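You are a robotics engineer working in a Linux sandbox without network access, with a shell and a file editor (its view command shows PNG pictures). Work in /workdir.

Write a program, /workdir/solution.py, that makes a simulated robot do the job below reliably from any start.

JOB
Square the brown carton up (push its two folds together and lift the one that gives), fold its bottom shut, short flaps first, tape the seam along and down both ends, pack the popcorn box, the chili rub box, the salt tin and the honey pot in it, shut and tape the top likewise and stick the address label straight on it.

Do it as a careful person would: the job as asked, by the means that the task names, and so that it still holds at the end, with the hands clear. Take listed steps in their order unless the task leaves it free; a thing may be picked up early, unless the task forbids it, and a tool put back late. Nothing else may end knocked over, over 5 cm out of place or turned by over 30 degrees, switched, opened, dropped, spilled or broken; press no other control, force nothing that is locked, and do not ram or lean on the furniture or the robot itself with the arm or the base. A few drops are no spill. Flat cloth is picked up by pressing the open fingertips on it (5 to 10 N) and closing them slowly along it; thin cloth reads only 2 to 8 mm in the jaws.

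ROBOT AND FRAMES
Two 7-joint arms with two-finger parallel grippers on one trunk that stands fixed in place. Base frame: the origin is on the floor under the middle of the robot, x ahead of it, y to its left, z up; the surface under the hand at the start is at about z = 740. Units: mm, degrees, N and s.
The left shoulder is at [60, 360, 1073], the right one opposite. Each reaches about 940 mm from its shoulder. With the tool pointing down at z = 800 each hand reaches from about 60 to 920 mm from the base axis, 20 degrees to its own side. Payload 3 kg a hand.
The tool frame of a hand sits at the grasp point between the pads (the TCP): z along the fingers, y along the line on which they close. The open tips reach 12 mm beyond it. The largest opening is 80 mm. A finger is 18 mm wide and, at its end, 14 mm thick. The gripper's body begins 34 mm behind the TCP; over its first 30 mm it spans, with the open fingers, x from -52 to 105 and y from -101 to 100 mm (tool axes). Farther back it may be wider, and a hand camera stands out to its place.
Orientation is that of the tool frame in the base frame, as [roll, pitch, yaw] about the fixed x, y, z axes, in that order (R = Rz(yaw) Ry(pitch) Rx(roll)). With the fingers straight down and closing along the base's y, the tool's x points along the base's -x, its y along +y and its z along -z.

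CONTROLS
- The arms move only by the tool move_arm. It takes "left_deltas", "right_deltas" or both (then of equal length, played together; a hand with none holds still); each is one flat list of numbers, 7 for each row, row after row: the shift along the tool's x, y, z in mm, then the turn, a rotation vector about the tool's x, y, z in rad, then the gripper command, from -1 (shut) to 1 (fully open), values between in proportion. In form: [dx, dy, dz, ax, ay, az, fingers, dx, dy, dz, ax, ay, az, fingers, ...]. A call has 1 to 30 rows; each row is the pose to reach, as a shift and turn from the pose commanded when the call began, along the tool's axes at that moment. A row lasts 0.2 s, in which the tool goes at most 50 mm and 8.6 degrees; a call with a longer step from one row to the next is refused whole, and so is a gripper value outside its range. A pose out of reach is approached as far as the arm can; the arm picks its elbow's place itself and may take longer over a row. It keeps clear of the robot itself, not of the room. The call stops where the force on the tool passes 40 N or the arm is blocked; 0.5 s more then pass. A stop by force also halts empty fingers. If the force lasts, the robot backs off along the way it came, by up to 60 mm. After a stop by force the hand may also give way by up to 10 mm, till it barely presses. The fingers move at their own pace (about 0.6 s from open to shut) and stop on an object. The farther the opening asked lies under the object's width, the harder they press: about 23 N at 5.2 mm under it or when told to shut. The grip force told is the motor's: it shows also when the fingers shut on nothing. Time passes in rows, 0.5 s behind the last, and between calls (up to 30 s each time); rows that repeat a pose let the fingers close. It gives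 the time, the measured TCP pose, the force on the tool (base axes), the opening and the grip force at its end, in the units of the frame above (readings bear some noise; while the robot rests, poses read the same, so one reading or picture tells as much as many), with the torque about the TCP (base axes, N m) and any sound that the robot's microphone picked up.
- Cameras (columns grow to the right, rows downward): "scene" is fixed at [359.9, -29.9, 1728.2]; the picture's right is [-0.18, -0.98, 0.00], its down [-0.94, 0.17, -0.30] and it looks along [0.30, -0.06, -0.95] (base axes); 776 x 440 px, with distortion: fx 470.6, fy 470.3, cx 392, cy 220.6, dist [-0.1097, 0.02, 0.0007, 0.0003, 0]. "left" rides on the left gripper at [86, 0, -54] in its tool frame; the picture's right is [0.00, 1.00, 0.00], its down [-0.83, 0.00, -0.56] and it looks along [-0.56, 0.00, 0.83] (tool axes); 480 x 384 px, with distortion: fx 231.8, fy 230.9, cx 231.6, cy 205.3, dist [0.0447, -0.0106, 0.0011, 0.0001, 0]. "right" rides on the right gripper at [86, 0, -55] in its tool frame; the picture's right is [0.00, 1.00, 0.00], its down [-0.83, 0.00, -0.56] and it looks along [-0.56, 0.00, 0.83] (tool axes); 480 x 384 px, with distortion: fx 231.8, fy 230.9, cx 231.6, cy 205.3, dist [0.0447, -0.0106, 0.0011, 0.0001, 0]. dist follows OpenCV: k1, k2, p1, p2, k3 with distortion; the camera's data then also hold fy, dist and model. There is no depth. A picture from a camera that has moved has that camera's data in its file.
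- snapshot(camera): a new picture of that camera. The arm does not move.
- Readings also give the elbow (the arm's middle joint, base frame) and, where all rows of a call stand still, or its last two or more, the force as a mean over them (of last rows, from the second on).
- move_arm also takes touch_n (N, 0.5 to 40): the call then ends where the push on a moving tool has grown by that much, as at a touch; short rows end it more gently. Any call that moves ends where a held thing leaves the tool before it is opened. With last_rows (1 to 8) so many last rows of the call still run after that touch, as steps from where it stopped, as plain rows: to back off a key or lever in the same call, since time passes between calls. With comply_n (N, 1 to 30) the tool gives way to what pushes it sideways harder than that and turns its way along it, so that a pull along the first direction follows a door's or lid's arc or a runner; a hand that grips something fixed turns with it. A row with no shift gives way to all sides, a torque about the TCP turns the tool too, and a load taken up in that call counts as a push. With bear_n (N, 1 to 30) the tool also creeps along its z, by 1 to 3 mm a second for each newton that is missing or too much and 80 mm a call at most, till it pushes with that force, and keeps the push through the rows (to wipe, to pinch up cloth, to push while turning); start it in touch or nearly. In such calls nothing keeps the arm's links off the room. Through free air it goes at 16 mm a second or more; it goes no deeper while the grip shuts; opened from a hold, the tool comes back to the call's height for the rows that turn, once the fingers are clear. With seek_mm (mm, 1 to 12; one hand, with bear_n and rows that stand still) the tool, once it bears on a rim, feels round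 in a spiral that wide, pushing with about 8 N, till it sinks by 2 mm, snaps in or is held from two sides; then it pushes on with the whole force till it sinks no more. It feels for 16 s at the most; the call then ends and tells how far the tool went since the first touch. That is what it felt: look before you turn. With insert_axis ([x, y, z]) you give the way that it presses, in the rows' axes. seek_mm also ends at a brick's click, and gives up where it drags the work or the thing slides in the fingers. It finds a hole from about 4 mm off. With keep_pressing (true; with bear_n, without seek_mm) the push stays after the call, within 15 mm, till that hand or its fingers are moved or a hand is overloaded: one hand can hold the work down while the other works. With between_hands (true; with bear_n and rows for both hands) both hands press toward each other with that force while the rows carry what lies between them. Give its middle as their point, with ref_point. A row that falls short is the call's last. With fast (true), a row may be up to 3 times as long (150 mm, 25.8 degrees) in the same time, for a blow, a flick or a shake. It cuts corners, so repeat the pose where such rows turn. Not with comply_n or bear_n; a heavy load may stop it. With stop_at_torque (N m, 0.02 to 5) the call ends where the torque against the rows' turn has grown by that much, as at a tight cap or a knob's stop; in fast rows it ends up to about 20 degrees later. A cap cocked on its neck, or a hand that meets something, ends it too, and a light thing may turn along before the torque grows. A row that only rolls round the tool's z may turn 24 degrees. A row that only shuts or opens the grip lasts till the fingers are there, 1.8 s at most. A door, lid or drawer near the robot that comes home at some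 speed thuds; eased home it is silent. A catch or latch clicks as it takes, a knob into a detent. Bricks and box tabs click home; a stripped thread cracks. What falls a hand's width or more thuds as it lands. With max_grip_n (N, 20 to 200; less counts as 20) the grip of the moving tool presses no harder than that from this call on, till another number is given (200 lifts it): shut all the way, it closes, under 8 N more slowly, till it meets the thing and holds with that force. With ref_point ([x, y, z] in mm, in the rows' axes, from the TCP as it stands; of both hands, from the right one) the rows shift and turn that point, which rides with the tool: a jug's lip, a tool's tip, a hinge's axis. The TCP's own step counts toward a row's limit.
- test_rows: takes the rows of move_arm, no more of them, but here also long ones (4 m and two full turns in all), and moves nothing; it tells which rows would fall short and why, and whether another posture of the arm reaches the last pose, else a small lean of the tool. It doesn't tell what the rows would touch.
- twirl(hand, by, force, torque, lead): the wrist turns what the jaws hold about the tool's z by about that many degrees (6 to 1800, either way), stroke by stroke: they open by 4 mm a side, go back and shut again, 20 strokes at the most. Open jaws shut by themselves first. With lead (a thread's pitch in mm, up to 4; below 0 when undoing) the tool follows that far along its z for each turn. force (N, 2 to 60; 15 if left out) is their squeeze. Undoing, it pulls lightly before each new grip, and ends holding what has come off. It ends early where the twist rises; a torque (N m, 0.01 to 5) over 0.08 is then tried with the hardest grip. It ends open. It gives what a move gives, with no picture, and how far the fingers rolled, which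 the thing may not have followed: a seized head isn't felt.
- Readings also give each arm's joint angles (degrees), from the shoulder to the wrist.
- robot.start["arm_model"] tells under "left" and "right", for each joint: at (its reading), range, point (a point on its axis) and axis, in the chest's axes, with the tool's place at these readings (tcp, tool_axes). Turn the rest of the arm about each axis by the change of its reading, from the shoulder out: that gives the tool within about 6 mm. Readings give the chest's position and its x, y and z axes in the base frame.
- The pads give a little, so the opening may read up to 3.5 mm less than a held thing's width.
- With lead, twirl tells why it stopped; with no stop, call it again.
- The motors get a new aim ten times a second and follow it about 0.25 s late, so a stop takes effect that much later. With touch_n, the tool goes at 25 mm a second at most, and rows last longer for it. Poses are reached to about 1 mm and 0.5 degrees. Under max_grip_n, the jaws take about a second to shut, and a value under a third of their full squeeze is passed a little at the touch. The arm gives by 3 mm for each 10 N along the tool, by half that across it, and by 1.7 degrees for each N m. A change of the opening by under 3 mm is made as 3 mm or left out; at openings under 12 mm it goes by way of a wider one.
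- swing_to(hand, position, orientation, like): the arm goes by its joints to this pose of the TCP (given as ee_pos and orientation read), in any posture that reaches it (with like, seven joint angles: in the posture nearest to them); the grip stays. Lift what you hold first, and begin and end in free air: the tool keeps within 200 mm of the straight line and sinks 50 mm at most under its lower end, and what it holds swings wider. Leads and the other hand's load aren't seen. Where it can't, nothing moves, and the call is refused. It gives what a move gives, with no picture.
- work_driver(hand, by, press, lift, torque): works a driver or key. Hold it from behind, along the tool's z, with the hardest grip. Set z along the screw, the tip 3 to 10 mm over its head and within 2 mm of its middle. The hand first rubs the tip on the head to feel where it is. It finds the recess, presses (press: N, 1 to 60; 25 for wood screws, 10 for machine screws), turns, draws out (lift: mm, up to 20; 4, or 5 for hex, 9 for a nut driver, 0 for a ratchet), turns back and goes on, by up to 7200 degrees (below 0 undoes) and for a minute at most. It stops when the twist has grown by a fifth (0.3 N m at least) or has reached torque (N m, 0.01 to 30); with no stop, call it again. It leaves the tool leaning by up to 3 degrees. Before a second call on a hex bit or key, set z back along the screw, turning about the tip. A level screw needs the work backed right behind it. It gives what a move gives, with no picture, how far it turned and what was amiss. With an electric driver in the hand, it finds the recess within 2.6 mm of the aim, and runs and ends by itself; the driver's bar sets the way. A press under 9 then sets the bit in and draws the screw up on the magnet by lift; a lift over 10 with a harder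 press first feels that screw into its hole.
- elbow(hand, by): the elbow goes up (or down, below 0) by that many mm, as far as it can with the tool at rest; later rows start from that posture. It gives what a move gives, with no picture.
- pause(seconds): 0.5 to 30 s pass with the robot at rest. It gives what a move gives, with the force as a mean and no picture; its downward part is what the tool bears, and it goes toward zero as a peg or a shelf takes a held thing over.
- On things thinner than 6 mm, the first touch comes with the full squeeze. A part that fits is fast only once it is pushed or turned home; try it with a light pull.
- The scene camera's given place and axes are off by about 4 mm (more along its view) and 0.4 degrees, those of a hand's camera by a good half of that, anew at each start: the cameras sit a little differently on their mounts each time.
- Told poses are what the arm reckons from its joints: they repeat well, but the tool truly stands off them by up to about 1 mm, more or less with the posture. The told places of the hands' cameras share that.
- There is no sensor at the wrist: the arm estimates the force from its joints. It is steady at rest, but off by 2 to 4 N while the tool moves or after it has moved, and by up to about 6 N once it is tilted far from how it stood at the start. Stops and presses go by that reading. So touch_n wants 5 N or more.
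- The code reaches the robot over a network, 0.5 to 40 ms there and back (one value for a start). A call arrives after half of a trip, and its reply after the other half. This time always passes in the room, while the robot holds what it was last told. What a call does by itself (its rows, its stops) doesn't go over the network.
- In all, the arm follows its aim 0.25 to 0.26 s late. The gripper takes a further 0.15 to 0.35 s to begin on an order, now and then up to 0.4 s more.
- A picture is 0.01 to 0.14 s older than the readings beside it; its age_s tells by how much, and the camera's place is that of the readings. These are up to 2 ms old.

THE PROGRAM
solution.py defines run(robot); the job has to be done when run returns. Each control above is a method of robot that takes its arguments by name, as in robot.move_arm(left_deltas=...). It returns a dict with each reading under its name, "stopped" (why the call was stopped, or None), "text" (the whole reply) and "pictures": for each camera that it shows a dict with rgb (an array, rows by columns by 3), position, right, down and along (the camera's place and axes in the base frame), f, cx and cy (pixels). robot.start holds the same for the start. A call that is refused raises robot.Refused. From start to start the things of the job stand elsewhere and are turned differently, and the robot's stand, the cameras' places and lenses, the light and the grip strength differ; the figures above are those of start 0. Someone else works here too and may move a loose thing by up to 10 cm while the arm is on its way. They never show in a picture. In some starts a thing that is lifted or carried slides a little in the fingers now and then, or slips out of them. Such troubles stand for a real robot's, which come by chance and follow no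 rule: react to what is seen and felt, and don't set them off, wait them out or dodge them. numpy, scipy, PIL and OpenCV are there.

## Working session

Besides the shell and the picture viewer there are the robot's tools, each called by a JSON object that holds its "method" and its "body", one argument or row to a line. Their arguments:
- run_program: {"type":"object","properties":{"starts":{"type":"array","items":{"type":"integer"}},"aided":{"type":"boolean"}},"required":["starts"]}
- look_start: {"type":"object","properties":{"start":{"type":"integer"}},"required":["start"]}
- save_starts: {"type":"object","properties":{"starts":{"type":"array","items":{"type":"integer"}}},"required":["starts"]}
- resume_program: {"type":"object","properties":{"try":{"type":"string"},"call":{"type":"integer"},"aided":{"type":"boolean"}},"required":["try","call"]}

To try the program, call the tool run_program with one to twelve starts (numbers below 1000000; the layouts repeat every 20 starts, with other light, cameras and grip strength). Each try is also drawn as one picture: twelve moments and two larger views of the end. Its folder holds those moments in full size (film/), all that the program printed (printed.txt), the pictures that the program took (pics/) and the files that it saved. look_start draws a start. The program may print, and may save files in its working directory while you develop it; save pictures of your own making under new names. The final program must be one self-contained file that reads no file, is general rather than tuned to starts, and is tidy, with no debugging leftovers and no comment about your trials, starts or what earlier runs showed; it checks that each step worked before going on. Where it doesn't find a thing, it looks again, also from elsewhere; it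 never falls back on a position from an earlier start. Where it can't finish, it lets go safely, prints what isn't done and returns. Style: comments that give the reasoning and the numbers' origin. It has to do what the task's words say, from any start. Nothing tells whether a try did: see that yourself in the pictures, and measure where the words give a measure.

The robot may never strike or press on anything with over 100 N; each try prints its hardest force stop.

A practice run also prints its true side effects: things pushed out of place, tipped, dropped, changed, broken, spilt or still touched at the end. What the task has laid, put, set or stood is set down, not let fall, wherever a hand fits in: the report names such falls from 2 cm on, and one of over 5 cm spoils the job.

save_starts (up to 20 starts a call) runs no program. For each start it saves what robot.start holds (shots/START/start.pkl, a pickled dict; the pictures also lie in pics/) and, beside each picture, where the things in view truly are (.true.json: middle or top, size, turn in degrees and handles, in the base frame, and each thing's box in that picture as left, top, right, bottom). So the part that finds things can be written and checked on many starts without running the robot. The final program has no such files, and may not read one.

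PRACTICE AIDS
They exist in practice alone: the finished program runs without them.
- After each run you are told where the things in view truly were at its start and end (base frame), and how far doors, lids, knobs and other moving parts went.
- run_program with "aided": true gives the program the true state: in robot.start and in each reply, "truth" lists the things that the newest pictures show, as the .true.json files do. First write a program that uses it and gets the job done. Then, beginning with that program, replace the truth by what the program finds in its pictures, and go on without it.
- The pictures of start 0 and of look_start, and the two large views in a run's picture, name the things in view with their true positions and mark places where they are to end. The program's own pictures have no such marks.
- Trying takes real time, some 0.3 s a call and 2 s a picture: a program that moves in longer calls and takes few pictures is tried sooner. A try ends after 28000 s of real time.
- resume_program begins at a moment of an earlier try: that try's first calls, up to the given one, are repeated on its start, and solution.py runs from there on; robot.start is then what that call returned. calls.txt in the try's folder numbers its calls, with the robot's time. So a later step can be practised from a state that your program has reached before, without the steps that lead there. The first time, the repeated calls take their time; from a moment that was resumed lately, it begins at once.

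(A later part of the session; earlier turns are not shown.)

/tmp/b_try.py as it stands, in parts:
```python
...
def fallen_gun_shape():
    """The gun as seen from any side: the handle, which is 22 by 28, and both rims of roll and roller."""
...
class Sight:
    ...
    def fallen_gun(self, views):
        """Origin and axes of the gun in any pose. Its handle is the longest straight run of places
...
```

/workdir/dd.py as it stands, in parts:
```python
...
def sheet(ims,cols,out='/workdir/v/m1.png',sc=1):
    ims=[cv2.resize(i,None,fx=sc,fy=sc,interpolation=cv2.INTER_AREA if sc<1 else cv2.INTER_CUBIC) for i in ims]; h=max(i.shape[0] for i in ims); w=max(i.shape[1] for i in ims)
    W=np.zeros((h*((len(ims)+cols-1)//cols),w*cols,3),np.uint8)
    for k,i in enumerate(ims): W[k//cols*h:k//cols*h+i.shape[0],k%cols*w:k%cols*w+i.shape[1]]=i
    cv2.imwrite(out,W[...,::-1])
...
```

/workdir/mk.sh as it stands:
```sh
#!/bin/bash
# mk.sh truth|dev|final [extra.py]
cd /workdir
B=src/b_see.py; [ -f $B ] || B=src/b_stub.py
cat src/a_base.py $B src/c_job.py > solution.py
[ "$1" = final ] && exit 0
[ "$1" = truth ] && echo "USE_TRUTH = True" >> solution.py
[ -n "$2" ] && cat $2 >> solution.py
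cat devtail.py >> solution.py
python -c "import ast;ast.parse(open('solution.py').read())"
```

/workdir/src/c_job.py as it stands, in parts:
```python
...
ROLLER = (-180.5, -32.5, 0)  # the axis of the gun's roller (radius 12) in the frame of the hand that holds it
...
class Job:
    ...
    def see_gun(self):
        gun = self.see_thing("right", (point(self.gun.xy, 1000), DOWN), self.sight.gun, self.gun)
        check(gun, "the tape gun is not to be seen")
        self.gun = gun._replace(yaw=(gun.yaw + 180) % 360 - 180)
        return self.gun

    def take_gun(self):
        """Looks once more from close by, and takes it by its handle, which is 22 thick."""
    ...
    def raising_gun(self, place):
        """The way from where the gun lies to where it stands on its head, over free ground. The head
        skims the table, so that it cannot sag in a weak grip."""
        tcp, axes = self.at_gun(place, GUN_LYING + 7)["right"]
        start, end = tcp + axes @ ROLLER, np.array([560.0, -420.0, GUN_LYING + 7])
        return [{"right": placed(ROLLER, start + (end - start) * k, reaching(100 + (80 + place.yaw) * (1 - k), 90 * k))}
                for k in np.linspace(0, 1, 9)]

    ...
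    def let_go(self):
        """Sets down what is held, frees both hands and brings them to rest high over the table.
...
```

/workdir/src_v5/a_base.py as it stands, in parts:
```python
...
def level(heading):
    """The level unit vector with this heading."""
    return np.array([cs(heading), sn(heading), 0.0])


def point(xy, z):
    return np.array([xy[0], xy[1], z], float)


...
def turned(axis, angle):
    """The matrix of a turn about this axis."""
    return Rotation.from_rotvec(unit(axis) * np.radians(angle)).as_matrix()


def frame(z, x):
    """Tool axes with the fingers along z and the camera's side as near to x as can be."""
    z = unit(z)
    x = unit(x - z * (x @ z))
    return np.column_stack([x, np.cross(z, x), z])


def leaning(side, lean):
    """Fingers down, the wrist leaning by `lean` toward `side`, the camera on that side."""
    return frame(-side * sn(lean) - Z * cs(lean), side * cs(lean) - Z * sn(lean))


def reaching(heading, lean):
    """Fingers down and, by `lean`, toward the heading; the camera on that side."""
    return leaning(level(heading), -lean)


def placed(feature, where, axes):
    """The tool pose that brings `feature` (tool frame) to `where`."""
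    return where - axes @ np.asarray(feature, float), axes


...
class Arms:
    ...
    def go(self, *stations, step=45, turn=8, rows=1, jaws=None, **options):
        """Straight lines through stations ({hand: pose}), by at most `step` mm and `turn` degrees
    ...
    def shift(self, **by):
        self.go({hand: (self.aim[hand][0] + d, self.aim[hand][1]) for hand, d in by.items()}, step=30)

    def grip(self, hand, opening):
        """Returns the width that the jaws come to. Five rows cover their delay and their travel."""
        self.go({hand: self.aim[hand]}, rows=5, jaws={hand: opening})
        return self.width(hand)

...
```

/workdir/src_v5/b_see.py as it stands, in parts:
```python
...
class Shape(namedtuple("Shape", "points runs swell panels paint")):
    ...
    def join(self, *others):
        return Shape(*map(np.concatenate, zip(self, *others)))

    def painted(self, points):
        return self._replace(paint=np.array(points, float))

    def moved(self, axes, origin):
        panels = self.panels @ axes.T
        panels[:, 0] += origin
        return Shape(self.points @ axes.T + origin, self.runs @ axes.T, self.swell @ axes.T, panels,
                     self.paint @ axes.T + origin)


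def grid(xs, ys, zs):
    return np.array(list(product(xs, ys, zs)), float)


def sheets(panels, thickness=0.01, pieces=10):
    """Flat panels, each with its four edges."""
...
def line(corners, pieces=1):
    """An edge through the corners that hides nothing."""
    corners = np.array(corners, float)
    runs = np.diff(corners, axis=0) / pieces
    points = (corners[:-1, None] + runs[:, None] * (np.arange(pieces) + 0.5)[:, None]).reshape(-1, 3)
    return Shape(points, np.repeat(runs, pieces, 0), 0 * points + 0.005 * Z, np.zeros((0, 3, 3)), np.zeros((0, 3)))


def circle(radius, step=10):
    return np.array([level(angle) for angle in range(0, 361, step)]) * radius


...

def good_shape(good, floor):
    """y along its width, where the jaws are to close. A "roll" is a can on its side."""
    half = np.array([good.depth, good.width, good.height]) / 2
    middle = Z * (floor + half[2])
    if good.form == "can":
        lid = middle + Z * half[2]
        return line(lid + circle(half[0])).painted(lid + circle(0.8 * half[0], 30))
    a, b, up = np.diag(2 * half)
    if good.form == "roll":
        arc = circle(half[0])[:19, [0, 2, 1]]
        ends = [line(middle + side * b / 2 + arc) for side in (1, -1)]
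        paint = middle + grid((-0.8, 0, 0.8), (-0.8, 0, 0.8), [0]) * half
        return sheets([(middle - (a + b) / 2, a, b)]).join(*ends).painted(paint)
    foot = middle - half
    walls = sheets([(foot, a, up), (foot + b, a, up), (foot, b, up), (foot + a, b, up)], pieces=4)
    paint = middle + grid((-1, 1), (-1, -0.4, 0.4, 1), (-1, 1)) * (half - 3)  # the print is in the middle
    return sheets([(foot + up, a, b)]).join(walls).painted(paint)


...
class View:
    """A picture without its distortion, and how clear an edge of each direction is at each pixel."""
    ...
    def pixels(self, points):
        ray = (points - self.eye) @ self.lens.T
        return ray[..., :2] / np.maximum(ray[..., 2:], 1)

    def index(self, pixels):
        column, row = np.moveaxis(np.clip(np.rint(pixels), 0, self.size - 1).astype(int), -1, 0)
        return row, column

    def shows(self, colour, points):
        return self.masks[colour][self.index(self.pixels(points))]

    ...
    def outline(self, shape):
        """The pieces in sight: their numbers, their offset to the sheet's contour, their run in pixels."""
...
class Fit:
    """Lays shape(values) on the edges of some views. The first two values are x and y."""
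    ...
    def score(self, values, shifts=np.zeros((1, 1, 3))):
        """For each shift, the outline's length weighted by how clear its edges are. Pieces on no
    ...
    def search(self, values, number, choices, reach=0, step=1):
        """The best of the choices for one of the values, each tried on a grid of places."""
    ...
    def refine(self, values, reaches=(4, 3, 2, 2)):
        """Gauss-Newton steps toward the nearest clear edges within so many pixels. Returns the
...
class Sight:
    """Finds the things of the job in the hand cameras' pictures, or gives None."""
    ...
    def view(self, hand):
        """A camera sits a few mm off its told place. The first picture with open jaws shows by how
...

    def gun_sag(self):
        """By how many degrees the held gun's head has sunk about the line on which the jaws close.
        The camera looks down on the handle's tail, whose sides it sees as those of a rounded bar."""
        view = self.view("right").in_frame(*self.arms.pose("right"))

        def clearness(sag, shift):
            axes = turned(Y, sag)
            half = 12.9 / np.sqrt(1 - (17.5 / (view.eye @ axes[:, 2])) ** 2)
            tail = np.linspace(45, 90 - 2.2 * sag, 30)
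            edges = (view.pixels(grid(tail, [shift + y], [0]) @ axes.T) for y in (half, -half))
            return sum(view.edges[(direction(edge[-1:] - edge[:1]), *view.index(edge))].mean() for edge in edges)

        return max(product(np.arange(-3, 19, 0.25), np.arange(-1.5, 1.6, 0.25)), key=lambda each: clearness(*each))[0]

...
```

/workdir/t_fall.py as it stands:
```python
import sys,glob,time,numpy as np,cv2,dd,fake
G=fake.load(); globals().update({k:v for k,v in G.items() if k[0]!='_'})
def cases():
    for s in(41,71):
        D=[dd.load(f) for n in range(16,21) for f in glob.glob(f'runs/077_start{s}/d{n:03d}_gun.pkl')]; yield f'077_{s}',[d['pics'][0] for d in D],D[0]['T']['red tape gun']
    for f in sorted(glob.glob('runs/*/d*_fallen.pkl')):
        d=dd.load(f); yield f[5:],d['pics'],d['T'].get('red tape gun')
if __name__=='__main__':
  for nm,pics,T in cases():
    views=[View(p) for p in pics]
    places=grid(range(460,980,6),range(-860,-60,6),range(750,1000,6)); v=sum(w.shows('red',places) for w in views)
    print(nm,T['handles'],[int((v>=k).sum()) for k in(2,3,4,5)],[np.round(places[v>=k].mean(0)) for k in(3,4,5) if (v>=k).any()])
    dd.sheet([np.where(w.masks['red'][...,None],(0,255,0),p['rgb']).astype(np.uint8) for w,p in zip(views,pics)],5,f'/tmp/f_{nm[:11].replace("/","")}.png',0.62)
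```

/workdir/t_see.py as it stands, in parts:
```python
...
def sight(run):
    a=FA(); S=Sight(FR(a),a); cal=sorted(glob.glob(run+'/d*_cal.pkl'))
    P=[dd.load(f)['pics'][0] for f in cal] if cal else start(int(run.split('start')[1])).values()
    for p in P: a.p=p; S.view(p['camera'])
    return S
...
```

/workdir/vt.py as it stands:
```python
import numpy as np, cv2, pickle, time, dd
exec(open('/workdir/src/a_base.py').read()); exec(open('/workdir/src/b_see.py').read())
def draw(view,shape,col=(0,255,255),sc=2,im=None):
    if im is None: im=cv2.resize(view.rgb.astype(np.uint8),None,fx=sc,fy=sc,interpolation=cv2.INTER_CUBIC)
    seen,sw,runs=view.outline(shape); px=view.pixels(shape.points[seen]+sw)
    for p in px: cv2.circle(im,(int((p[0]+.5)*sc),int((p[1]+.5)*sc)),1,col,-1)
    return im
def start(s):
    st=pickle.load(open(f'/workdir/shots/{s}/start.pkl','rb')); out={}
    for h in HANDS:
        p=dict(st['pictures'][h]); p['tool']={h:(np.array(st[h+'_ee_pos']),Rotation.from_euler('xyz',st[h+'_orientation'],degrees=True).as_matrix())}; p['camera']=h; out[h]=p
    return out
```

View /tmp/m.png

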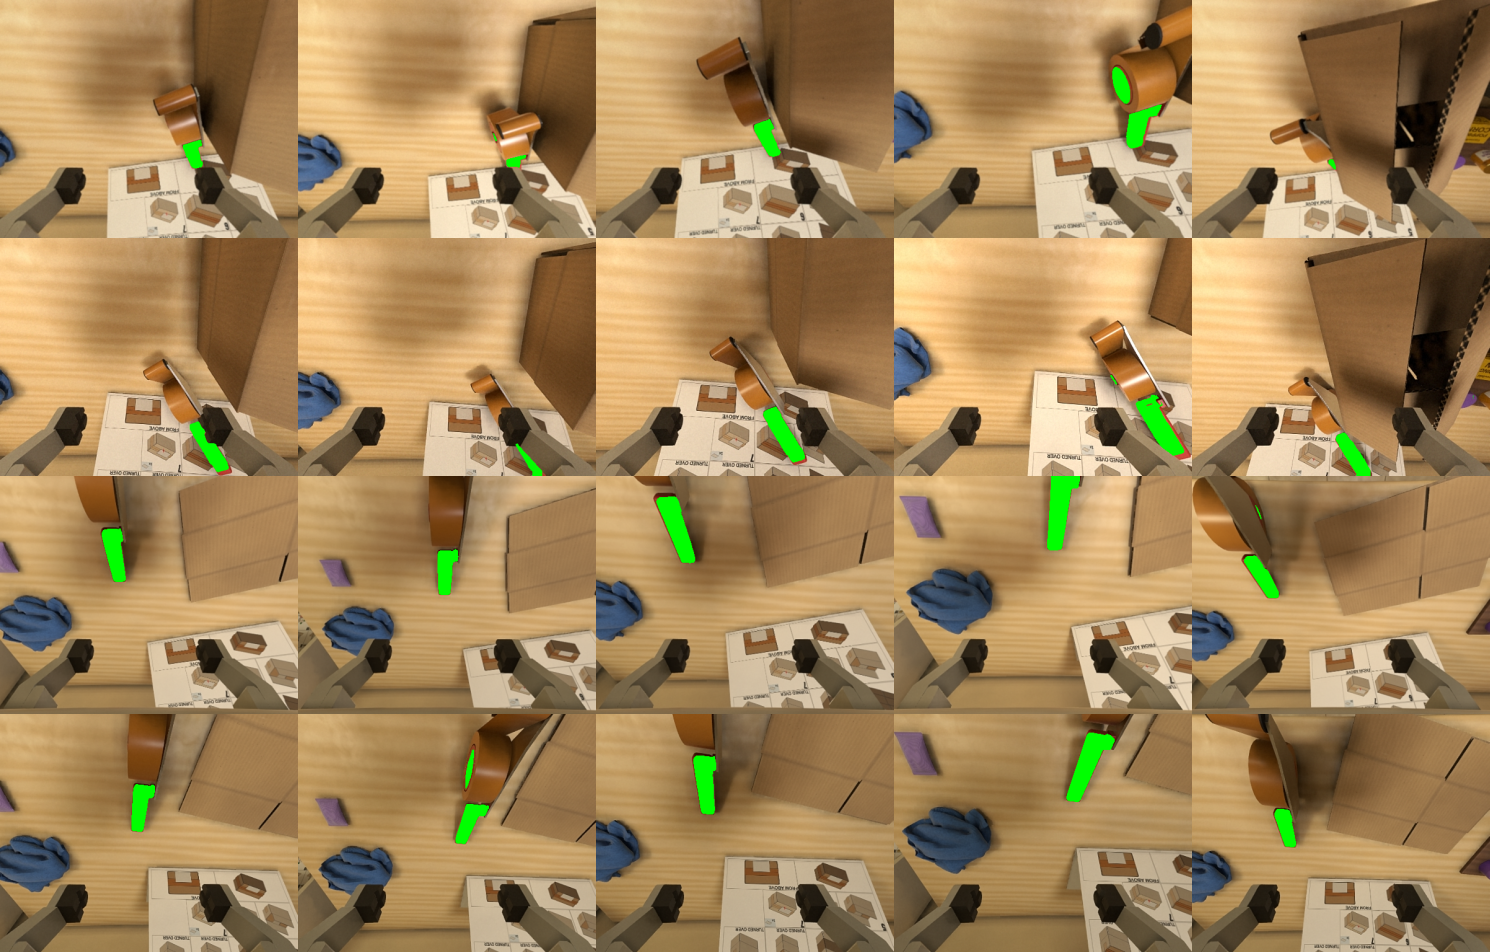

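```bash
cd /workdir && export OMP_NUM_THREADS=1 && python - <<'E'
s=open('src/b_see.py').read()
def rep(a,b):
    global s
    assert s.count(a)==1,(s.count(a),a); s=s.replace(a,b)
rep('''def good_shape(good, floor):''','''def fallen_gun_shape():
    """The gun from any side, about its handle's axis: the handle and both rims of roll and roller."""
    corner, a, b, c = np.array([-113, -10.3, -13]), 128 * X, 20.6 * Y, 26 * Z
    handle = sheets([(corner, a, b), (corner + c, a, b), (corner, a, c), (corner + b, a, c)], pieces=4)
    rims = [line(np.array([x, y, z]) + circle(radius, step)) for z in (-24, 26)
            for x, y, radius, step in ((74.5, 29, 54, 15), (180.5, -32.5, 12, 45))]
    return handle.join(*rims).painted(grid(range(-105, 10, 16), (-6, 6), (-8, 8)))


def good_shape(good, floor):''')
rep('''    def gun_sag(self):''','''    def fallen_gun(self, views):
        """The gun's origin and axes in any pose, and the fit's support. Its handle is the longest
        straight run of places that are red in most views; the roll tells its ends and sides apart."""
        def redness(points):
            return np.mean([view.shows("red", points) for view in views], axis=0)

        places = grid(range(460, 980, 7), range(-860, -60, 7), range(750, 1000, 7))
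        red = places[redness(places) > 0.6]
        if not len(red):
            return None
        slants, run = grid(range(0, 180, 10), range(-60, 61, 10), [0]), grid(range(-60, 61, 15), (-7, 7), [0])
        merits = np.array([redness(red[:, None] + run @ euler(slant).T).sum(1) for slant in slants])
        slant, middle = np.unravel_index(merits.argmax(), merits.shape)
        (yaw, pitch, _), shape = slants[slant], fallen_gun_shape()
        fit = Fit(views, lambda values: shape.moved(euler(values[3:]), values[:3]), "red")
        values = max((np.array([*red[middle] + ahead * euler(angles)[:, 0], *angles]) for ahead in range(25, 75, 8)
                      for roll in range(0, 360, 15) for angles in ((yaw, pitch, roll), (yaw + 180, -pitch, roll))),
                     key=lambda each: fit.score(each)[0])
        for step, number in product((4, 2), (2, 4, 3, 5)):
            values = fit.search(values, number, values[number] + step * np.arange(-3, 4), 2 * step, step)
        values, support = fit.refine(values)
        return values[:3], euler(values[3:]), support

    def gun_sag(self):''')
open('src/b_see.py','w').write(s)
s=open('src/a_base.py').read()
rep('''def frame(z, x):''','''def euler(angles):
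    """The matrix for a yaw, a pitch and a roll."""
    return Rotation.from_euler("ZYX", angles, degrees=True).as_matrix()


def frame(z, x):''')
open('src/a_base.py','w').write(s)
E
cat >> t_fall.py <<'E'
E
python - <<'E'
s=open('/workdir/t_fall.py').read()
s=s[:s.index("if __name__")]+'''def draw(view,p,shape):
    cam=np.array([[p['f'],0,p['cx']],[0,p['fy'],p['cy']],[0,0,1]]); im=cv2.undistort(p['rgb'],cam,np.array(p['dist'],float))
    seen,sw,runs=view.outline(shape); px=view.pixels(shape.points[seen])
    for a,r in zip(px,runs): cv2.line(im,tuple(np.int32(np.clip(a-r/2,-999,999)*8)),tuple(np.int32(np.clip(a+r/2,-999,999)*8)),(0,255,0),1,cv2.LINE_AA,3)
    return im
if __name__=='__main__':
  ims=[]
  for nm,pics,T in cases():
    if sys.argv[1:] and not any(a in nm for a in sys.argv[1:]): continue
    views=[View(p) for p in pics]; t=time.time(); r=Sight(None,None).fallen_gun(views)
    if not r: print(nm,None); continue
    o,R,sup=r; print(nm,'err',(o+R@[39,18,0]-T['centre']).round(),(o-54*R[:,0]-T['handles'][0]).round(),'ypr',Rotation.from_matrix(R).as_euler('ZYX',degrees=True).round(),T['yaw'],round(sup,2),round(time.time()-t))
    ims+=[draw(v,p,fallen_gun_shape().moved(R,o)) for v,p in list(zip(views,pics))[-4:]]
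  dd.sheet(ims[:16],4,'/tmp/m.png',0.8)
'''
open('/workdir/t_fall.py','w').write(s)
E
python t_fall.py
```

```text
077_41 err [-13. -29.  84.] [-48. -26.  24.] ypr [-156.  -52.  -30.] -156.0 0.45 1
077_71 err [ -3. -18.  50.] [ 7. -2.  9.] ypr [-149.   14.   22.] -143.0 0.54 2
078_start48/d003_fallen.pkl err [ 2.  4. 17.] [-7.  1. -7.] ypr [176. -36. -78.] -180.0 0.46 1
078_start64/d003_fallen.pkl err [21.  9. 33.] [ 7. -3.  2.] ypr [ 176.  -31. -179.] 173.0 0.37 1
```

View /tmp/m.png

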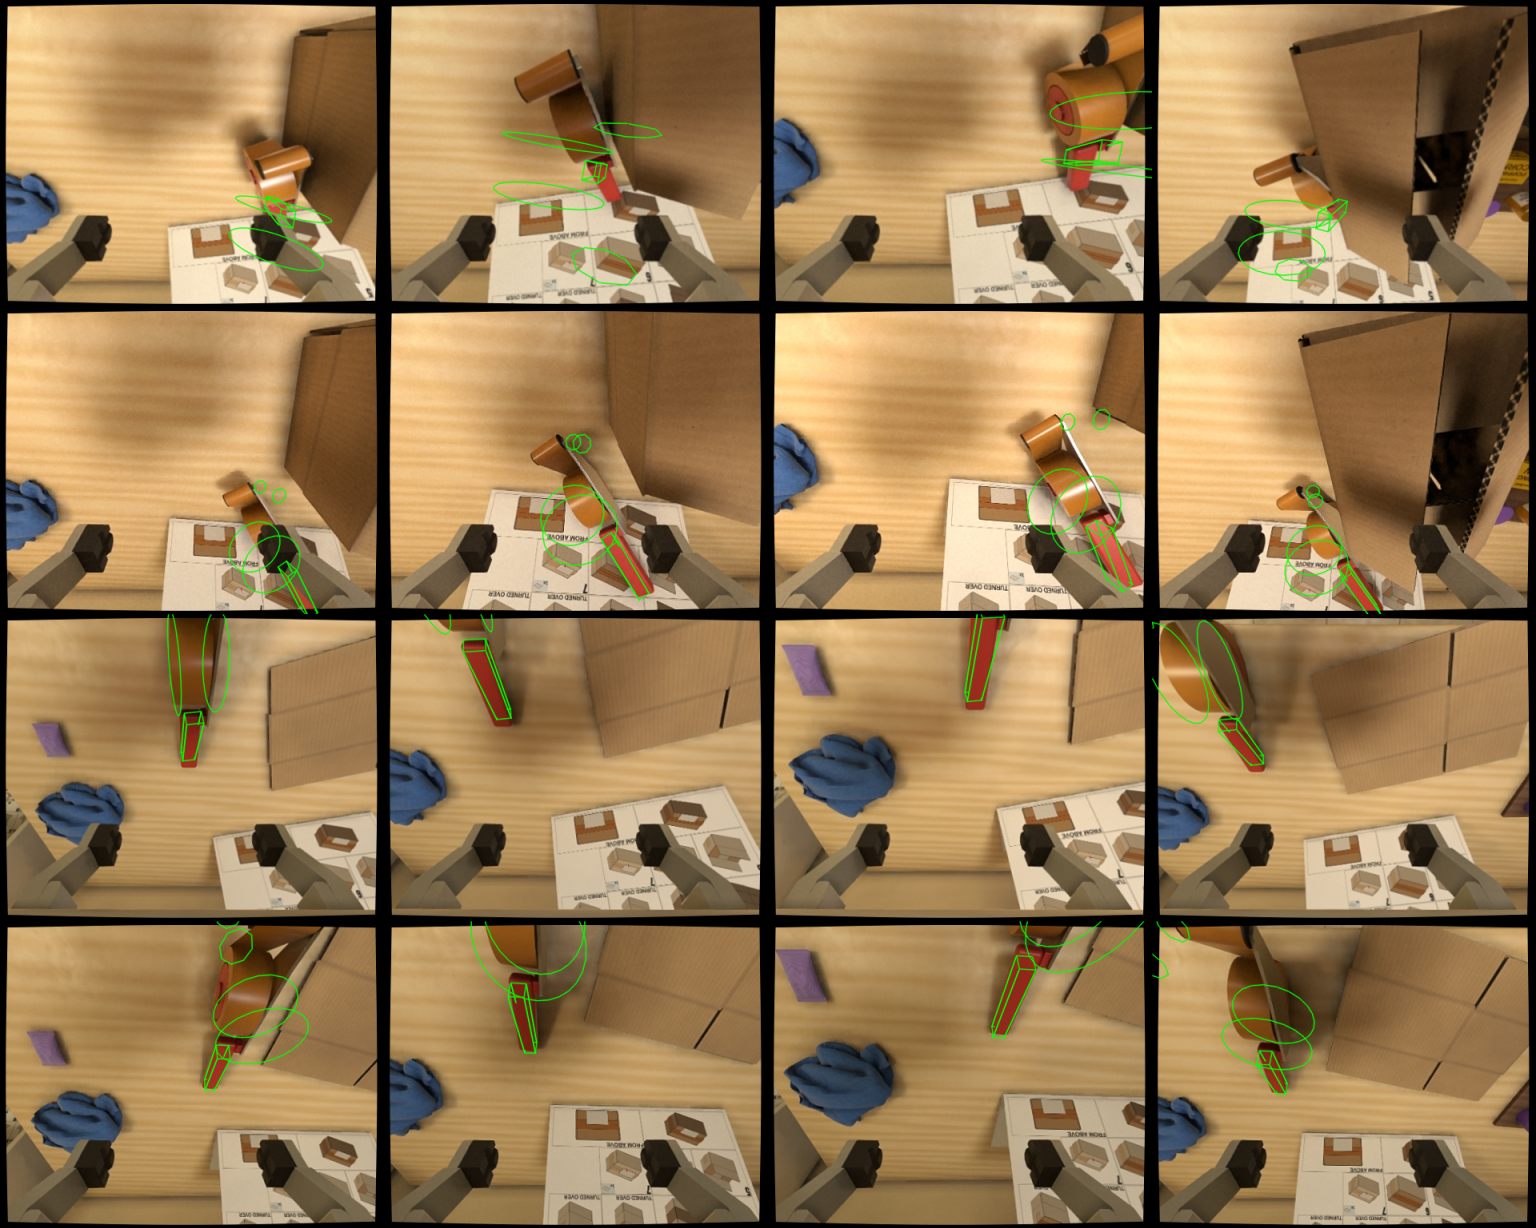

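```bash
cd /workdir && cat > x8.py <<'E'
def drop(j,robot):
    import dev
    a=j.arms; rng=np.random.default_rng(int(np.asarray(robot.start['pictures']['scene']['rgb'],float).sum()))
    j.see_gun(); j.take_gun(); P=j.raising_gun(j.gun); a.go(*P)
    pitch=rng.choice([90,90,105,115]); xy=(rng.uniform(560,720),rng.uniform(-620,-520)); z=rng.uniform(780,900); tilt=rng.choice([0,0,20,-20]); tail=rng.uniform(80,120)
    ax=reaching(tail,pitch); ax=turned(level(tail),tilt)@ax
    dev.log('drop',pitch,np.round(xy),round(z),tilt,round(tail))
    with suppress(Trouble): a.go({'right':placed(ROLLER,point(xy,z),ax)})
    a.grip('right',80); a.shift(right=-80*a.aim['right'][1][:,2]+40*Z)
def experiment(robot):
    import dev
    j=Job(robot); a=j.arms
    if a.now['time']<1: drop(j,robot)
    j.gun_held=False; j.let_go(); target=np.minimum(a.aim['right'][0][:2],(640,-400)); pics=[]
    for r in range(2):
        for heading in (150,190,230,270):
            with suppress(OutOfReach): a.go({'right':(point(target,1080)+100*level(heading),leaning(level(heading),0))},jaws={'right':80})
            pics.append(j.sight.view('right').pic)
        T={k:v for p in pics for k,v in p['truth'].items()}; dev.SAVE('fallen',pics[-4:],T=T,mount=j.sight.mount_error); dev.log(T.get('red tape gun')); target=T['red tape gun']['centre'][:2]
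E
./mk.sh dev x8.py
```

```text
(no output)
```

{"method": "run_program", "body": {
  "starts": [65,71,48],
  "aided": true
}}

```text
start 65: the program ran to its end; ended at 13 s after 8 calls; force stops 0; side effects: none; picture: runs/079_start65/film.png
truly, at the start (base frame, mm): brown carton middle [680.0, -178.0, 742.0], turned -126.0 degrees; popcorn box middle [701.0, 49.0, 771.0], turned -104.0 degrees; brown carton inside top [642.0, -150.0, 818.0], turned -126.0 degrees; chili rub box middle [727.0, 152.0, 768.0], turned -104.0 degrees; salt tin middle [795.0, 28.0, 772.0], turned -104.0 degrees; honey pot middle [819.0, 125.0, 775.0], turned -104.0 degrees; address label middle [513.0, 31.0, 815.0], turned -76.0 degrees; brown carton back bottom flap middle [518.0, -245.0, 751.0], turned to 0.0 degrees (shut 90.0, open 0.0); brown carton right bottom flap middle [500.0, -275.0, 744.0], turned to -0.0 degrees (shut 90.0, open 0.0); brown carton back wall middle [592.0, -299.0, 751.0], turned to 178.0 degrees (shut 90.0, open 0.0); brown carton right wall middle [571.0, -327.0, 744.0], turned to 2.0 degrees (shut 90.0, open 0.0); label feeder middle [538.0, 38.0, 777.0], turned -76.0 degrees; brown carton back top flap middle [666.0, -352.0, 751.0], turned to 0.0 degrees (shut 90.0, open 0.0); brown carton right top flap middle [642.0, -379.0, 744.0], turned to -0.0 degrees (shut 90.0, open 0.0); brown carton front bottom flap middle [606.0, -124.0, 742.0], turned to 0.0 degrees (shut 90.0, open 0.0); gift board middle [760.0, 88.0, 746.0], turned -104.0 degrees
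truly, at the end (base frame, mm): brown carton middle [680.0, -178.0, 742.0], turned -126.0 degrees; popcorn box middle [701.0, 49.0, 771.0], turned -104.0 degrees; brown carton inside top [642.0, -150.0, 818.0], turned -126.0 degrees; chili rub box middle [727.0, 152.0, 768.0], turned -104.0 degrees; salt tin middle [795.0, 28.0, 772.0], turned -104.0 degrees; honey pot middle [819.0, 125.0, 775.0], turned -104.0 degrees; address label middle [513.0, 31.0, 815.0], turned -76.0 degrees; red tape gun middle [643.0, -534.0, 769.0], turned -12.0 degrees; brown carton right top flap middle [642.0, -379.0, 744.0], turned to -0.0 degrees (shut 90.0, open 0.0); brown carton back top flap middle [666.0, -352.0, 751.0], turned to 0.0 degrees (shut 90.0, open 0.0); brown carton right wall middle [571.0, -327.0, 744.0], turned to 2.0 degrees (shut 90.0, open 0.0); brown carton back wall middle [592.0, -299.0, 751.0], turned to 178.0 degrees (shut 90.0, open 0.0); brown carton right bottom flap middle [500.0, -275.0, 744.0], turned to -0.0 degrees (shut 90.0, open 0.0); brown carton back bottom flap middle [518.0, -245.0, 751.0], turned to 0.0 degrees (shut 90.0, open 0.0); brown carton front top flap middle [754.0, -231.0, 742.0], turned to 0.0 degrees (shut 90.0, open 0.0); brown carton left top flap middle [772.0, -201.0, 748.0], turned to 0.0 degrees (shut 90.0, open 0.0)
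truly, parts that move: brown carton back bottom flap turns from 90 (shut) to 0 (open) degrees: 0 at the start, 0 to 0 on the way, 0 at the end; brown carton right bottom flap turns from 90 (shut) to 0 (open) degrees: -0 at the start, -0 to -0 on the way, -0 at the end; brown carton back wall turns from 90 (shut) to 0 (open) degrees: 178 at the start, 178 to 178 on the way, 178 at the end; brown carton right wall turns from 90 (shut) to 0 (open) degrees: 2 at the start, 2 to 2 on the way, 2 at the end; brown carton back top flap turns from 90 (shut) to 0 (open) degrees: 0 at the start, 0 to 0 on the way, 0 at the end; brown carton right top flap turns from 90 (shut) to 0 (open) degrees: -0 at the start, -0 to -0 on the way, -0 at the end; brown carton front bottom flap turns from 90 (shut) to 0 (open) degrees: 0 at the start, 0 to 0 on the way, 0 at the end; brown carton front top flap turns from 90 (shut) to 0 (open) degrees: 0 at the start, 0 to 0 on the way, 0 at the end
EXC Trouble('stopped in row 5 (right hand): the held thing left the tool; the commanded pose is now the measured one') ['drop:1456', 'go:155']

start 71: the program ran to its end; ended at 19 s after 11 calls; force stops 0; side effects: none; picture: runs/079_start71/film.png
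truly, at the start (base frame, mm): brown carton middle [634.0, -166.0, 742.0], turned -80.0 degrees; popcorn box middle [698.0, 50.0, 771.0], turned -99.0 degrees; brown carton inside top [587.0, -174.0, 818.0], turned -80.0 degrees; chili rub box middle [715.0, 155.0, 768.0], turned -99.0 degrees; salt tin middle [793.0, 38.0, 772.0], turned -99.0 degrees; honey pot middle [809.0, 136.0, 775.0], turned -99.0 degrees; address label middle [511.0, 47.0, 815.0], turned -93.0 degrees; brown carton back bottom flap middle [569.0, -329.0, 751.0], turned to 0.0 degrees (shut 90.0, open 0.0); brown carton right bottom flap middle [578.0, -363.0, 744.0], turned to -0.0 degrees (shut 90.0, open 0.0); brown carton back wall middle [659.0, -313.0, 751.0], turned to 178.0 degrees (shut 90.0, open 0.0); brown carton right wall middle [665.0, -348.0, 744.0], turned to 2.0 degrees (shut 90.0, open 0.0); brown carton front bottom flap middle [544.0, -181.0, 742.0], turned to 0.0 degrees (shut 90.0, open 0.0); brown carton back top flap middle [749.0, -298.0, 751.0], turned to 0.0 degrees (shut 90.0, open 0.0); brown carton left bottom flap middle [541.0, -146.0, 748.0], turned to 0.0 degrees (shut 90.0, open 0.0); brown carton left wall middle [628.0, -131.0, 748.0], turned to 2.0 degrees (shut 90.0, open 0.0); label feeder middle [537.0, 45.0, 777.0], turned -93.0 degrees
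truly, at the end (base frame, mm): brown carton middle [634.0, -166.0, 742.0], turned -80.0 degrees; popcorn box middle [698.0, 50.0, 771.0], turned -99.0 degrees; brown carton inside top [587.0, -174.0, 818.0], turned -80.0 degrees; chili rub box middle [715.0, 155.0, 768.0], turned -99.0 degrees; salt tin middle [793.0, 38.0, 772.0], turned -99.0 degrees; honey pot middle [809.0, 136.0, 775.0], turned -99.0 degrees; address label middle [511.0, 47.0, 815.0], turned -93.0 degrees; red tape gun middle [596.0, -494.0, 789.0], turned -173.0 degrees; label feeder middle [537.0, 45.0, 777.0], turned -93.0 degrees; brown carton right wall middle [665.0, -348.0, 744.0], turned to 2.0 degrees (shut 90.0, open 0.0); brown carton back bottom flap middle [569.0, -329.0, 751.0], turned to 0.0 degrees (shut 90.0, open 0.0); brown carton back wall middle [659.0, -313.0, 751.0], turned to 178.0 degrees (shut 90.0, open 0.0); brown carton back top flap middle [749.0, -298.0, 751.0], turned to 0.0 degrees (shut 90.0, open 0.0); gift board middle [754.0, 95.0, 746.0], turned -99.0 degrees; sachet middle [638.0, -870.0, 751.0], turned -90.0 degrees; brown carton left wall middle [628.0, -131.0, 748.0], turned to 2.0 degrees (shut 90.0, open 0.0)
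truly, parts that move: brown carton back bottom flap turns from 90 (shut) to 0 (open) degrees: 0 at the start, 0 to 0 on the way, 0 at the end; brown carton right bottom flap turns from 90 (shut) to 0 (open) degrees: -0 at the start, -0 to -0 on the way, -0 at the end; brown carton back wall turns from 90 (shut) to 0 (open) degrees: 178 at the start, 178 to 178 on the way, 178 at the end; brown carton right wall turns from 90 (shut) to 0 (open) degrees: 2 at the start, 2 to 2 on the way, 2 at the end; brown carton front bottom flap turns from 90 (shut) to 0 (open) degrees: 0 at the start, 0 to 0 on the way, 0 at the end; brown carton back top flap turns from 90 (shut) to 0 (open) degrees: 0 at the start, 0 to 0 on the way, 0 at the end; brown carton left bottom flap turns from 90 (shut) to 0 (open) degrees: 0 at the start, 0 to 0 on the way, 0 at the end; brown carton left wall turns from 90 (shut) to 0 (open) degrees: 2 at the start, 2 to 2 on the way, 2 at the end
EXC OutOfReach('a pose is out of reach') ['drop:1461', 'shift:191']

start 48: the program ran to its end; ended at 47 s after 34 calls; force stops 0; side effects: none; picture: runs/079_start48/film.png
truly, at the start (base frame, mm): brown carton middle [569.0, -193.0, 742.0], turned -75.0 degrees; popcorn box middle [695.0, 52.0, 771.0], turned -89.0 degrees; brown carton inside top [524.0, -205.0, 818.0], turned -75.0 degrees; chili rub box middle [694.0, 158.0, 768.0], turned -89.0 degrees; salt tin middle [791.0, 56.0, 772.0], turned -89.0 degrees; honey pot middle [790.0, 156.0, 775.0], turned -89.0 degrees; address label middle [526.0, 79.0, 815.0], turned -107.0 degrees; brown carton back bottom flap middle [521.0, -362.0, 751.0], turned to 0.0 degrees (shut 90.0, open 0.0); brown carton back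 wall middle [609.0, -337.0, 751.0], turned to 178.0 degrees (shut 90.0, open 0.0); brown carton right bottom flap middle [534.0, -394.0, 744.0], turned to -0.0 degrees (shut 90.0, open 0.0); brown carton right wall middle [619.0, -371.0, 744.0], turned to 2.0 degrees (shut 90.0, open 0.0); label feeder middle [551.0, 71.0, 777.0], turned -107.0 degrees; brown carton back top flap middle [697.0, -313.0, 751.0], turned to 0.0 degrees (shut 90.0, open 0.0); brown carton right top flap middle [703.0, -348.0, 744.0], turned to -0.0 degrees (shut 90.0, open 0.0); brown carton front bottom flap middle [481.0, -217.0, 742.0], turned to 0.0 degrees (shut 90.0, open 0.0); gift board middle [743.0, 105.0, 746.0], turned -89.0 degrees
truly, at the end (base frame, mm): brown carton middle [569.0, -193.0, 742.0], turned -75.0 degrees; popcorn box middle [695.0, 52.0, 771.0], turned -89.0 degrees; brown carton inside top [524.0, -205.0, 818.0], turned -75.0 degrees; chili rub box middle [694.0, 158.0, 768.0], turned -89.0 degrees; salt tin middle [791.0, 56.0, 772.0], turned -89.0 degrees; honey pot middle [790.0, 156.0, 775.0], turned -89.0 degrees; address label middle [526.0, 79.0, 815.0], turned -107.0 degrees; red tape gun middle [550.0, -602.0, 789.0], turned -179.0 degrees; label feeder middle [551.0, 71.0, 777.0], turned -107.0 degrees; brown carton left wall middle [560.0, -159.0, 748.0], turned to 2.0 degrees (shut 90.0, open 0.0); brown carton left top flap middle [644.0, -136.0, 748.0], turned to 0.0 degrees (shut 90.0, open 0.0); gift board middle [743.0, 105.0, 746.0], turned -89.0 degrees; brown carton left bottom flap middle [476.0, -182.0, 748.0], turned to 0.0 degrees (shut 90.0, open 0.0); brown carton front top flap middle [657.0, -169.0, 742.0], turned to 0.0 degrees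 (shut 90.0, open 0.0); brown carton front bottom flap middle [481.0, -217.0, 742.0], turned to 0.0 degrees (shut 90.0, open 0.0)
truly, parts that move: brown carton back bottom flap turns from 90 (shut) to 0 (open) degrees: 0 at the start, 0 to 0 on the way, 0 at the end; brown carton back wall turns from 90 (shut) to 0 (open) degrees: 178 at the start, 178 to 178 on the way, 178 at the end; brown carton right bottom flap turns from 90 (shut) to 0 (open) degrees: -0 at the start, -0 to -0 on the way, -0 at the end; brown carton right wall turns from 90 (shut) to 0 (open) degrees: 2 at the start, 2 to 2 on the way, 2 at the end; brown carton back top flap turns from 90 (shut) to 0 (open) degrees: 0 at the start, 0 to 0 on the way, 0 at the end; brown carton right top flap turns from 90 (shut) to 0 (open) degrees: -0 at the start, -0 to -0 on the way, -0 at the end; brown carton front bottom flap turns from 90 (shut) to 0 (open) degrees: 0 at the start, 0 to 0 on the way, 0 at the end; brown carton left wall turns from 90 (shut) to 0 (open) degrees: 2 at the start, 2 to 2 on the way, 2 at the end
```

{"method": "resume_program", "body": {
  "try": "077_start41",
  "call": 113,
  "aided": true
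}}

```text
start 41: the program ran to its end; ended at 255 s after 15 calls; force stops 0; side effects: none; picture: runs/080_start41/film.png
truly, at the start (base frame, mm): brown carton middle [680.0, -177.0, 742.0], turned -110.0 degrees; popcorn box middle [706.0, 23.0, 771.0], turned -94.0 degrees; brown carton inside top [636.0, -161.0, 818.0], turned -110.0 degrees; chili rub box middle [714.0, 129.0, 768.0], turned -94.0 degrees; salt tin middle [802.0, 19.0, 772.0], turned -94.0 degrees; honey pot middle [809.0, 119.0, 775.0], turned -94.0 degrees; address label middle [532.0, 60.0, 815.0], turned -76.0 degrees; brown carton back bottom flap middle [543.0, -287.0, 751.0], turned to 0.0 degrees (shut 90.0, open 0.0); brown carton back wall middle [628.0, -318.0, 751.0], turned to 178.0 degrees (shut 90.0, open 0.0); label feeder middle [557.0, 66.0, 777.0], turned -76.0 degrees; brown carton right bottom flap middle [534.0, -321.0, 744.0], turned to -0.0 degrees (shut 90.0, open 0.0); brown carton right wall middle [616.0, -351.0, 744.0], turned to 2.0 degrees (shut 90.0, open 0.0); brown carton back top flap middle [714.0, -349.0, 751.0], turned to 0.0 degrees (shut 90.0, open 0.0); brown carton front bottom flap middle [594.0, -146.0, 742.0], turned to 0.0 degrees (shut 90.0, open 0.0); brown carton right top flap middle [699.0, -381.0, 744.0], turned to -0.0 degrees (shut 90.0, open 0.0); brown carton left bottom flap middle [610.0, -114.0, 748.0], turned to 0.0 degrees (shut 90.0, open 0.0)
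truly, at the end (base frame, mm): brown carton middle [593.0, -143.0, 869.0], turned -169.0 degrees; popcorn box middle [706.0, 23.0, 771.0], turned -94.0 degrees; chili rub box middle [714.0, 129.0, 768.0], turned -94.0 degrees; salt tin middle [802.0, 19.0, 772.0], turned -94.0 degrees; honey pot middle [809.0, 119.0, 775.0], turned -94.0 degrees; address label middle [532.0, 60.0, 815.0], turned -76.0 degrees; brown carton front bottom flap middle [598.0, -174.0, 945.0], turned to 53.3 degrees (shut 90.0, open 0.0); label feeder middle [557.0, 66.0, 777.0], turned -76.0 degrees; brown carton right bottom flap middle [533.0, -233.0, 920.0], turned to 87.9 degrees (shut 90.0, open 0.0); brown carton left bottom flap middle [678.0, -205.0, 914.0], turned to 96.9 degrees (shut 90.0, open 0.0); brown carton back bottom flap middle [613.0, -265.0, 945.0], turned to 53.0 degrees (shut 90.0, open 0.0); brown carton right wall middle [496.0, -240.0, 869.0], turned to 88.9 degrees (shut 90.0, open 0.0); brown carton front top flap middle [593.0, -144.0, 778.0], turned to 0.2 degrees (shut 90.0, open 0.0); brown carton left wall middle [716.0, -199.0, 869.0], turned to 88.9 degrees (shut 90.0, open 0.0); gift board middle [758.0, 73.0, 746.0], turned -94.0 degrees; brown carton back wall middle [619.0, -295.0, 869.0], turned to 91.1 degrees (shut 90.0, open 0.0)
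truly, parts that move: brown carton back bottom flap turns from 90 (shut) to 0 (open) degrees: 0 at the start, 0 to 90.3 on the way, 53 at the end; brown carton back wall turns from 90 (shut) to 0 (open) degrees: 178 at the start, 45 to 178 on the way, 91.1 at the end; brown carton right bottom flap turns from 90 (shut) to 0 (open) degrees: -0 at the start, -0.4 to 144 on the way, 87.9 at the end; brown carton right wall turns from 90 (shut) to 0 (open) degrees: 2 at the start, 2 to 135 on the way, 88.9 at the end; brown carton back top flap turns from 90 (shut) to 0 (open) degrees: 0 at the start, -0.3 to 1.9 on the way, 1.6 at the end; brown carton front bottom flap turns from 90 (shut) to 0 (open) degrees: 0 at the start, 0 to 90.3 on the way, 53.3 at the end; brown carton right top flap turns from 90 (shut) to 0 (open) degrees: -0 at the start, -0 to -0 on the way, -0 at the end; brown carton left bottom flap turns from 90 (shut) to 0 (open) degrees: 0 at the start, 0 to 159.7 on the way, 96.9 at the end
EXC KeyError('red tape gun') []
```

{"method": "resume_program", "body": {
  "try": "077_start71",
  "call": 113,
  "aided": true
}}

```text
start 71: the program ran to its end; ended at 253 s after 15 calls; force stops 0; side effects: none; picture: runs/081_start71/film.png
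truly, at the start (base frame, mm): brown carton middle [634.0, -166.0, 742.0], turned -80.0 degrees; popcorn box middle [698.0, 50.0, 771.0], turned -99.0 degrees; brown carton inside top [587.0, -174.0, 818.0], turned -80.0 degrees; chili rub box middle [715.0, 155.0, 768.0], turned -99.0 degrees; salt tin middle [793.0, 38.0, 772.0], turned -99.0 degrees; honey pot middle [809.0, 136.0, 775.0], turned -99.0 degrees; address label middle [511.0, 47.0, 815.0], turned -93.0 degrees; brown carton back bottom flap middle [569.0, -329.0, 751.0], turned to 0.0 degrees (shut 90.0, open 0.0); brown carton right bottom flap middle [578.0, -363.0, 744.0], turned to -0.0 degrees (shut 90.0, open 0.0); brown carton back wall middle [659.0, -313.0, 751.0], turned to 178.0 degrees (shut 90.0, open 0.0); brown carton right wall middle [665.0, -348.0, 744.0], turned to 2.0 degrees (shut 90.0, open 0.0); brown carton front bottom flap middle [544.0, -181.0, 742.0], turned to 0.0 degrees (shut 90.0, open 0.0); brown carton back top flap middle [749.0, -298.0, 751.0], turned to 0.0 degrees (shut 90.0, open 0.0); brown carton left bottom flap middle [541.0, -146.0, 748.0], turned to 0.0 degrees (shut 90.0, open 0.0); brown carton left wall middle [628.0, -131.0, 748.0], turned to 2.0 degrees (shut 90.0, open 0.0); label feeder middle [537.0, 45.0, 777.0], turned -93.0 degrees
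truly, at the end (base frame, mm): brown carton middle [589.0, -139.0, 869.0], turned -170.0 degrees; popcorn box middle [698.0, 50.0, 771.0], turned -99.0 degrees; chili rub box middle [715.0, 155.0, 768.0], turned -99.0 degrees; salt tin middle [793.0, 38.0, 772.0], turned -99.0 degrees; honey pot middle [809.0, 136.0, 775.0], turned -99.0 degrees; address label middle [511.0, 47.0, 815.0], turned -93.0 degrees; brown carton front bottom flap middle [594.0, -169.0, 945.0], turned to 53.2 degrees (shut 90.0, open 0.0); label feeder middle [537.0, 45.0, 777.0], turned -93.0 degrees; brown carton right bottom flap middle [528.0, -228.0, 915.0], turned to 95.5 degrees (shut 90.0, open 0.0); brown carton left bottom flap middle [673.0, -202.0, 920.0], turned to 87.9 degrees (shut 90.0, open 0.0); brown carton back bottom flap middle [607.0, -261.0, 945.0], turned to 53.3 degrees (shut 90.0, open 0.0); brown carton right wall middle [491.0, -234.0, 869.0], turned to 89.0 degrees (shut 90.0, open 0.0); brown carton front top flap middle [589.0, -140.0, 778.0], turned to 0.5 degrees (shut 90.0, open 0.0); brown carton left wall middle [711.0, -196.0, 869.0], turned to 89.0 degrees (shut 90.0, open 0.0); sachet middle [638.0, -870.0, 751.0], turned -90.0 degrees; gift board middle [754.0, 95.0, 746.0], turned -99.0 degrees
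truly, parts that move: brown carton back bottom flap turns from 90 (shut) to 0 (open) degrees: 0 at the start, -0.2 to 90.3 on the way, 53.3 at the end; brown carton right bottom flap turns from 90 (shut) to 0 (open) degrees: -0 at the start, -0.6 to 157.4 on the way, 95.5 at the end; brown carton back wall turns from 90 (shut) to 0 (open) degrees: 178 at the start, 45 to 178 on the way, 91 at the end; brown carton right wall turns from 90 (shut) to 0 (open) degrees: 2 at the start, 2 to 135 on the way, 89 at the end; brown carton front bottom flap turns from 90 (shut) to 0 (open) degrees: 0 at the start, 0 to 90.3 on the way, 53.2 at the end; brown carton back top flap turns from 90 (shut) to 0 (open) degrees: 0 at the start, 0 to 1.6 on the way, 1.4 at the end; brown carton left bottom flap turns from 90 (shut) to 0 (open) degrees: 0 at the start, 0 to 143 on the way, 87.9 at the end; brown carton left wall turns from 90 (shut) to 0 (open) degrees: 2 at the start, 2 to 135 on the way, 89 at the end
EXC KeyError('red tape gun') []
```

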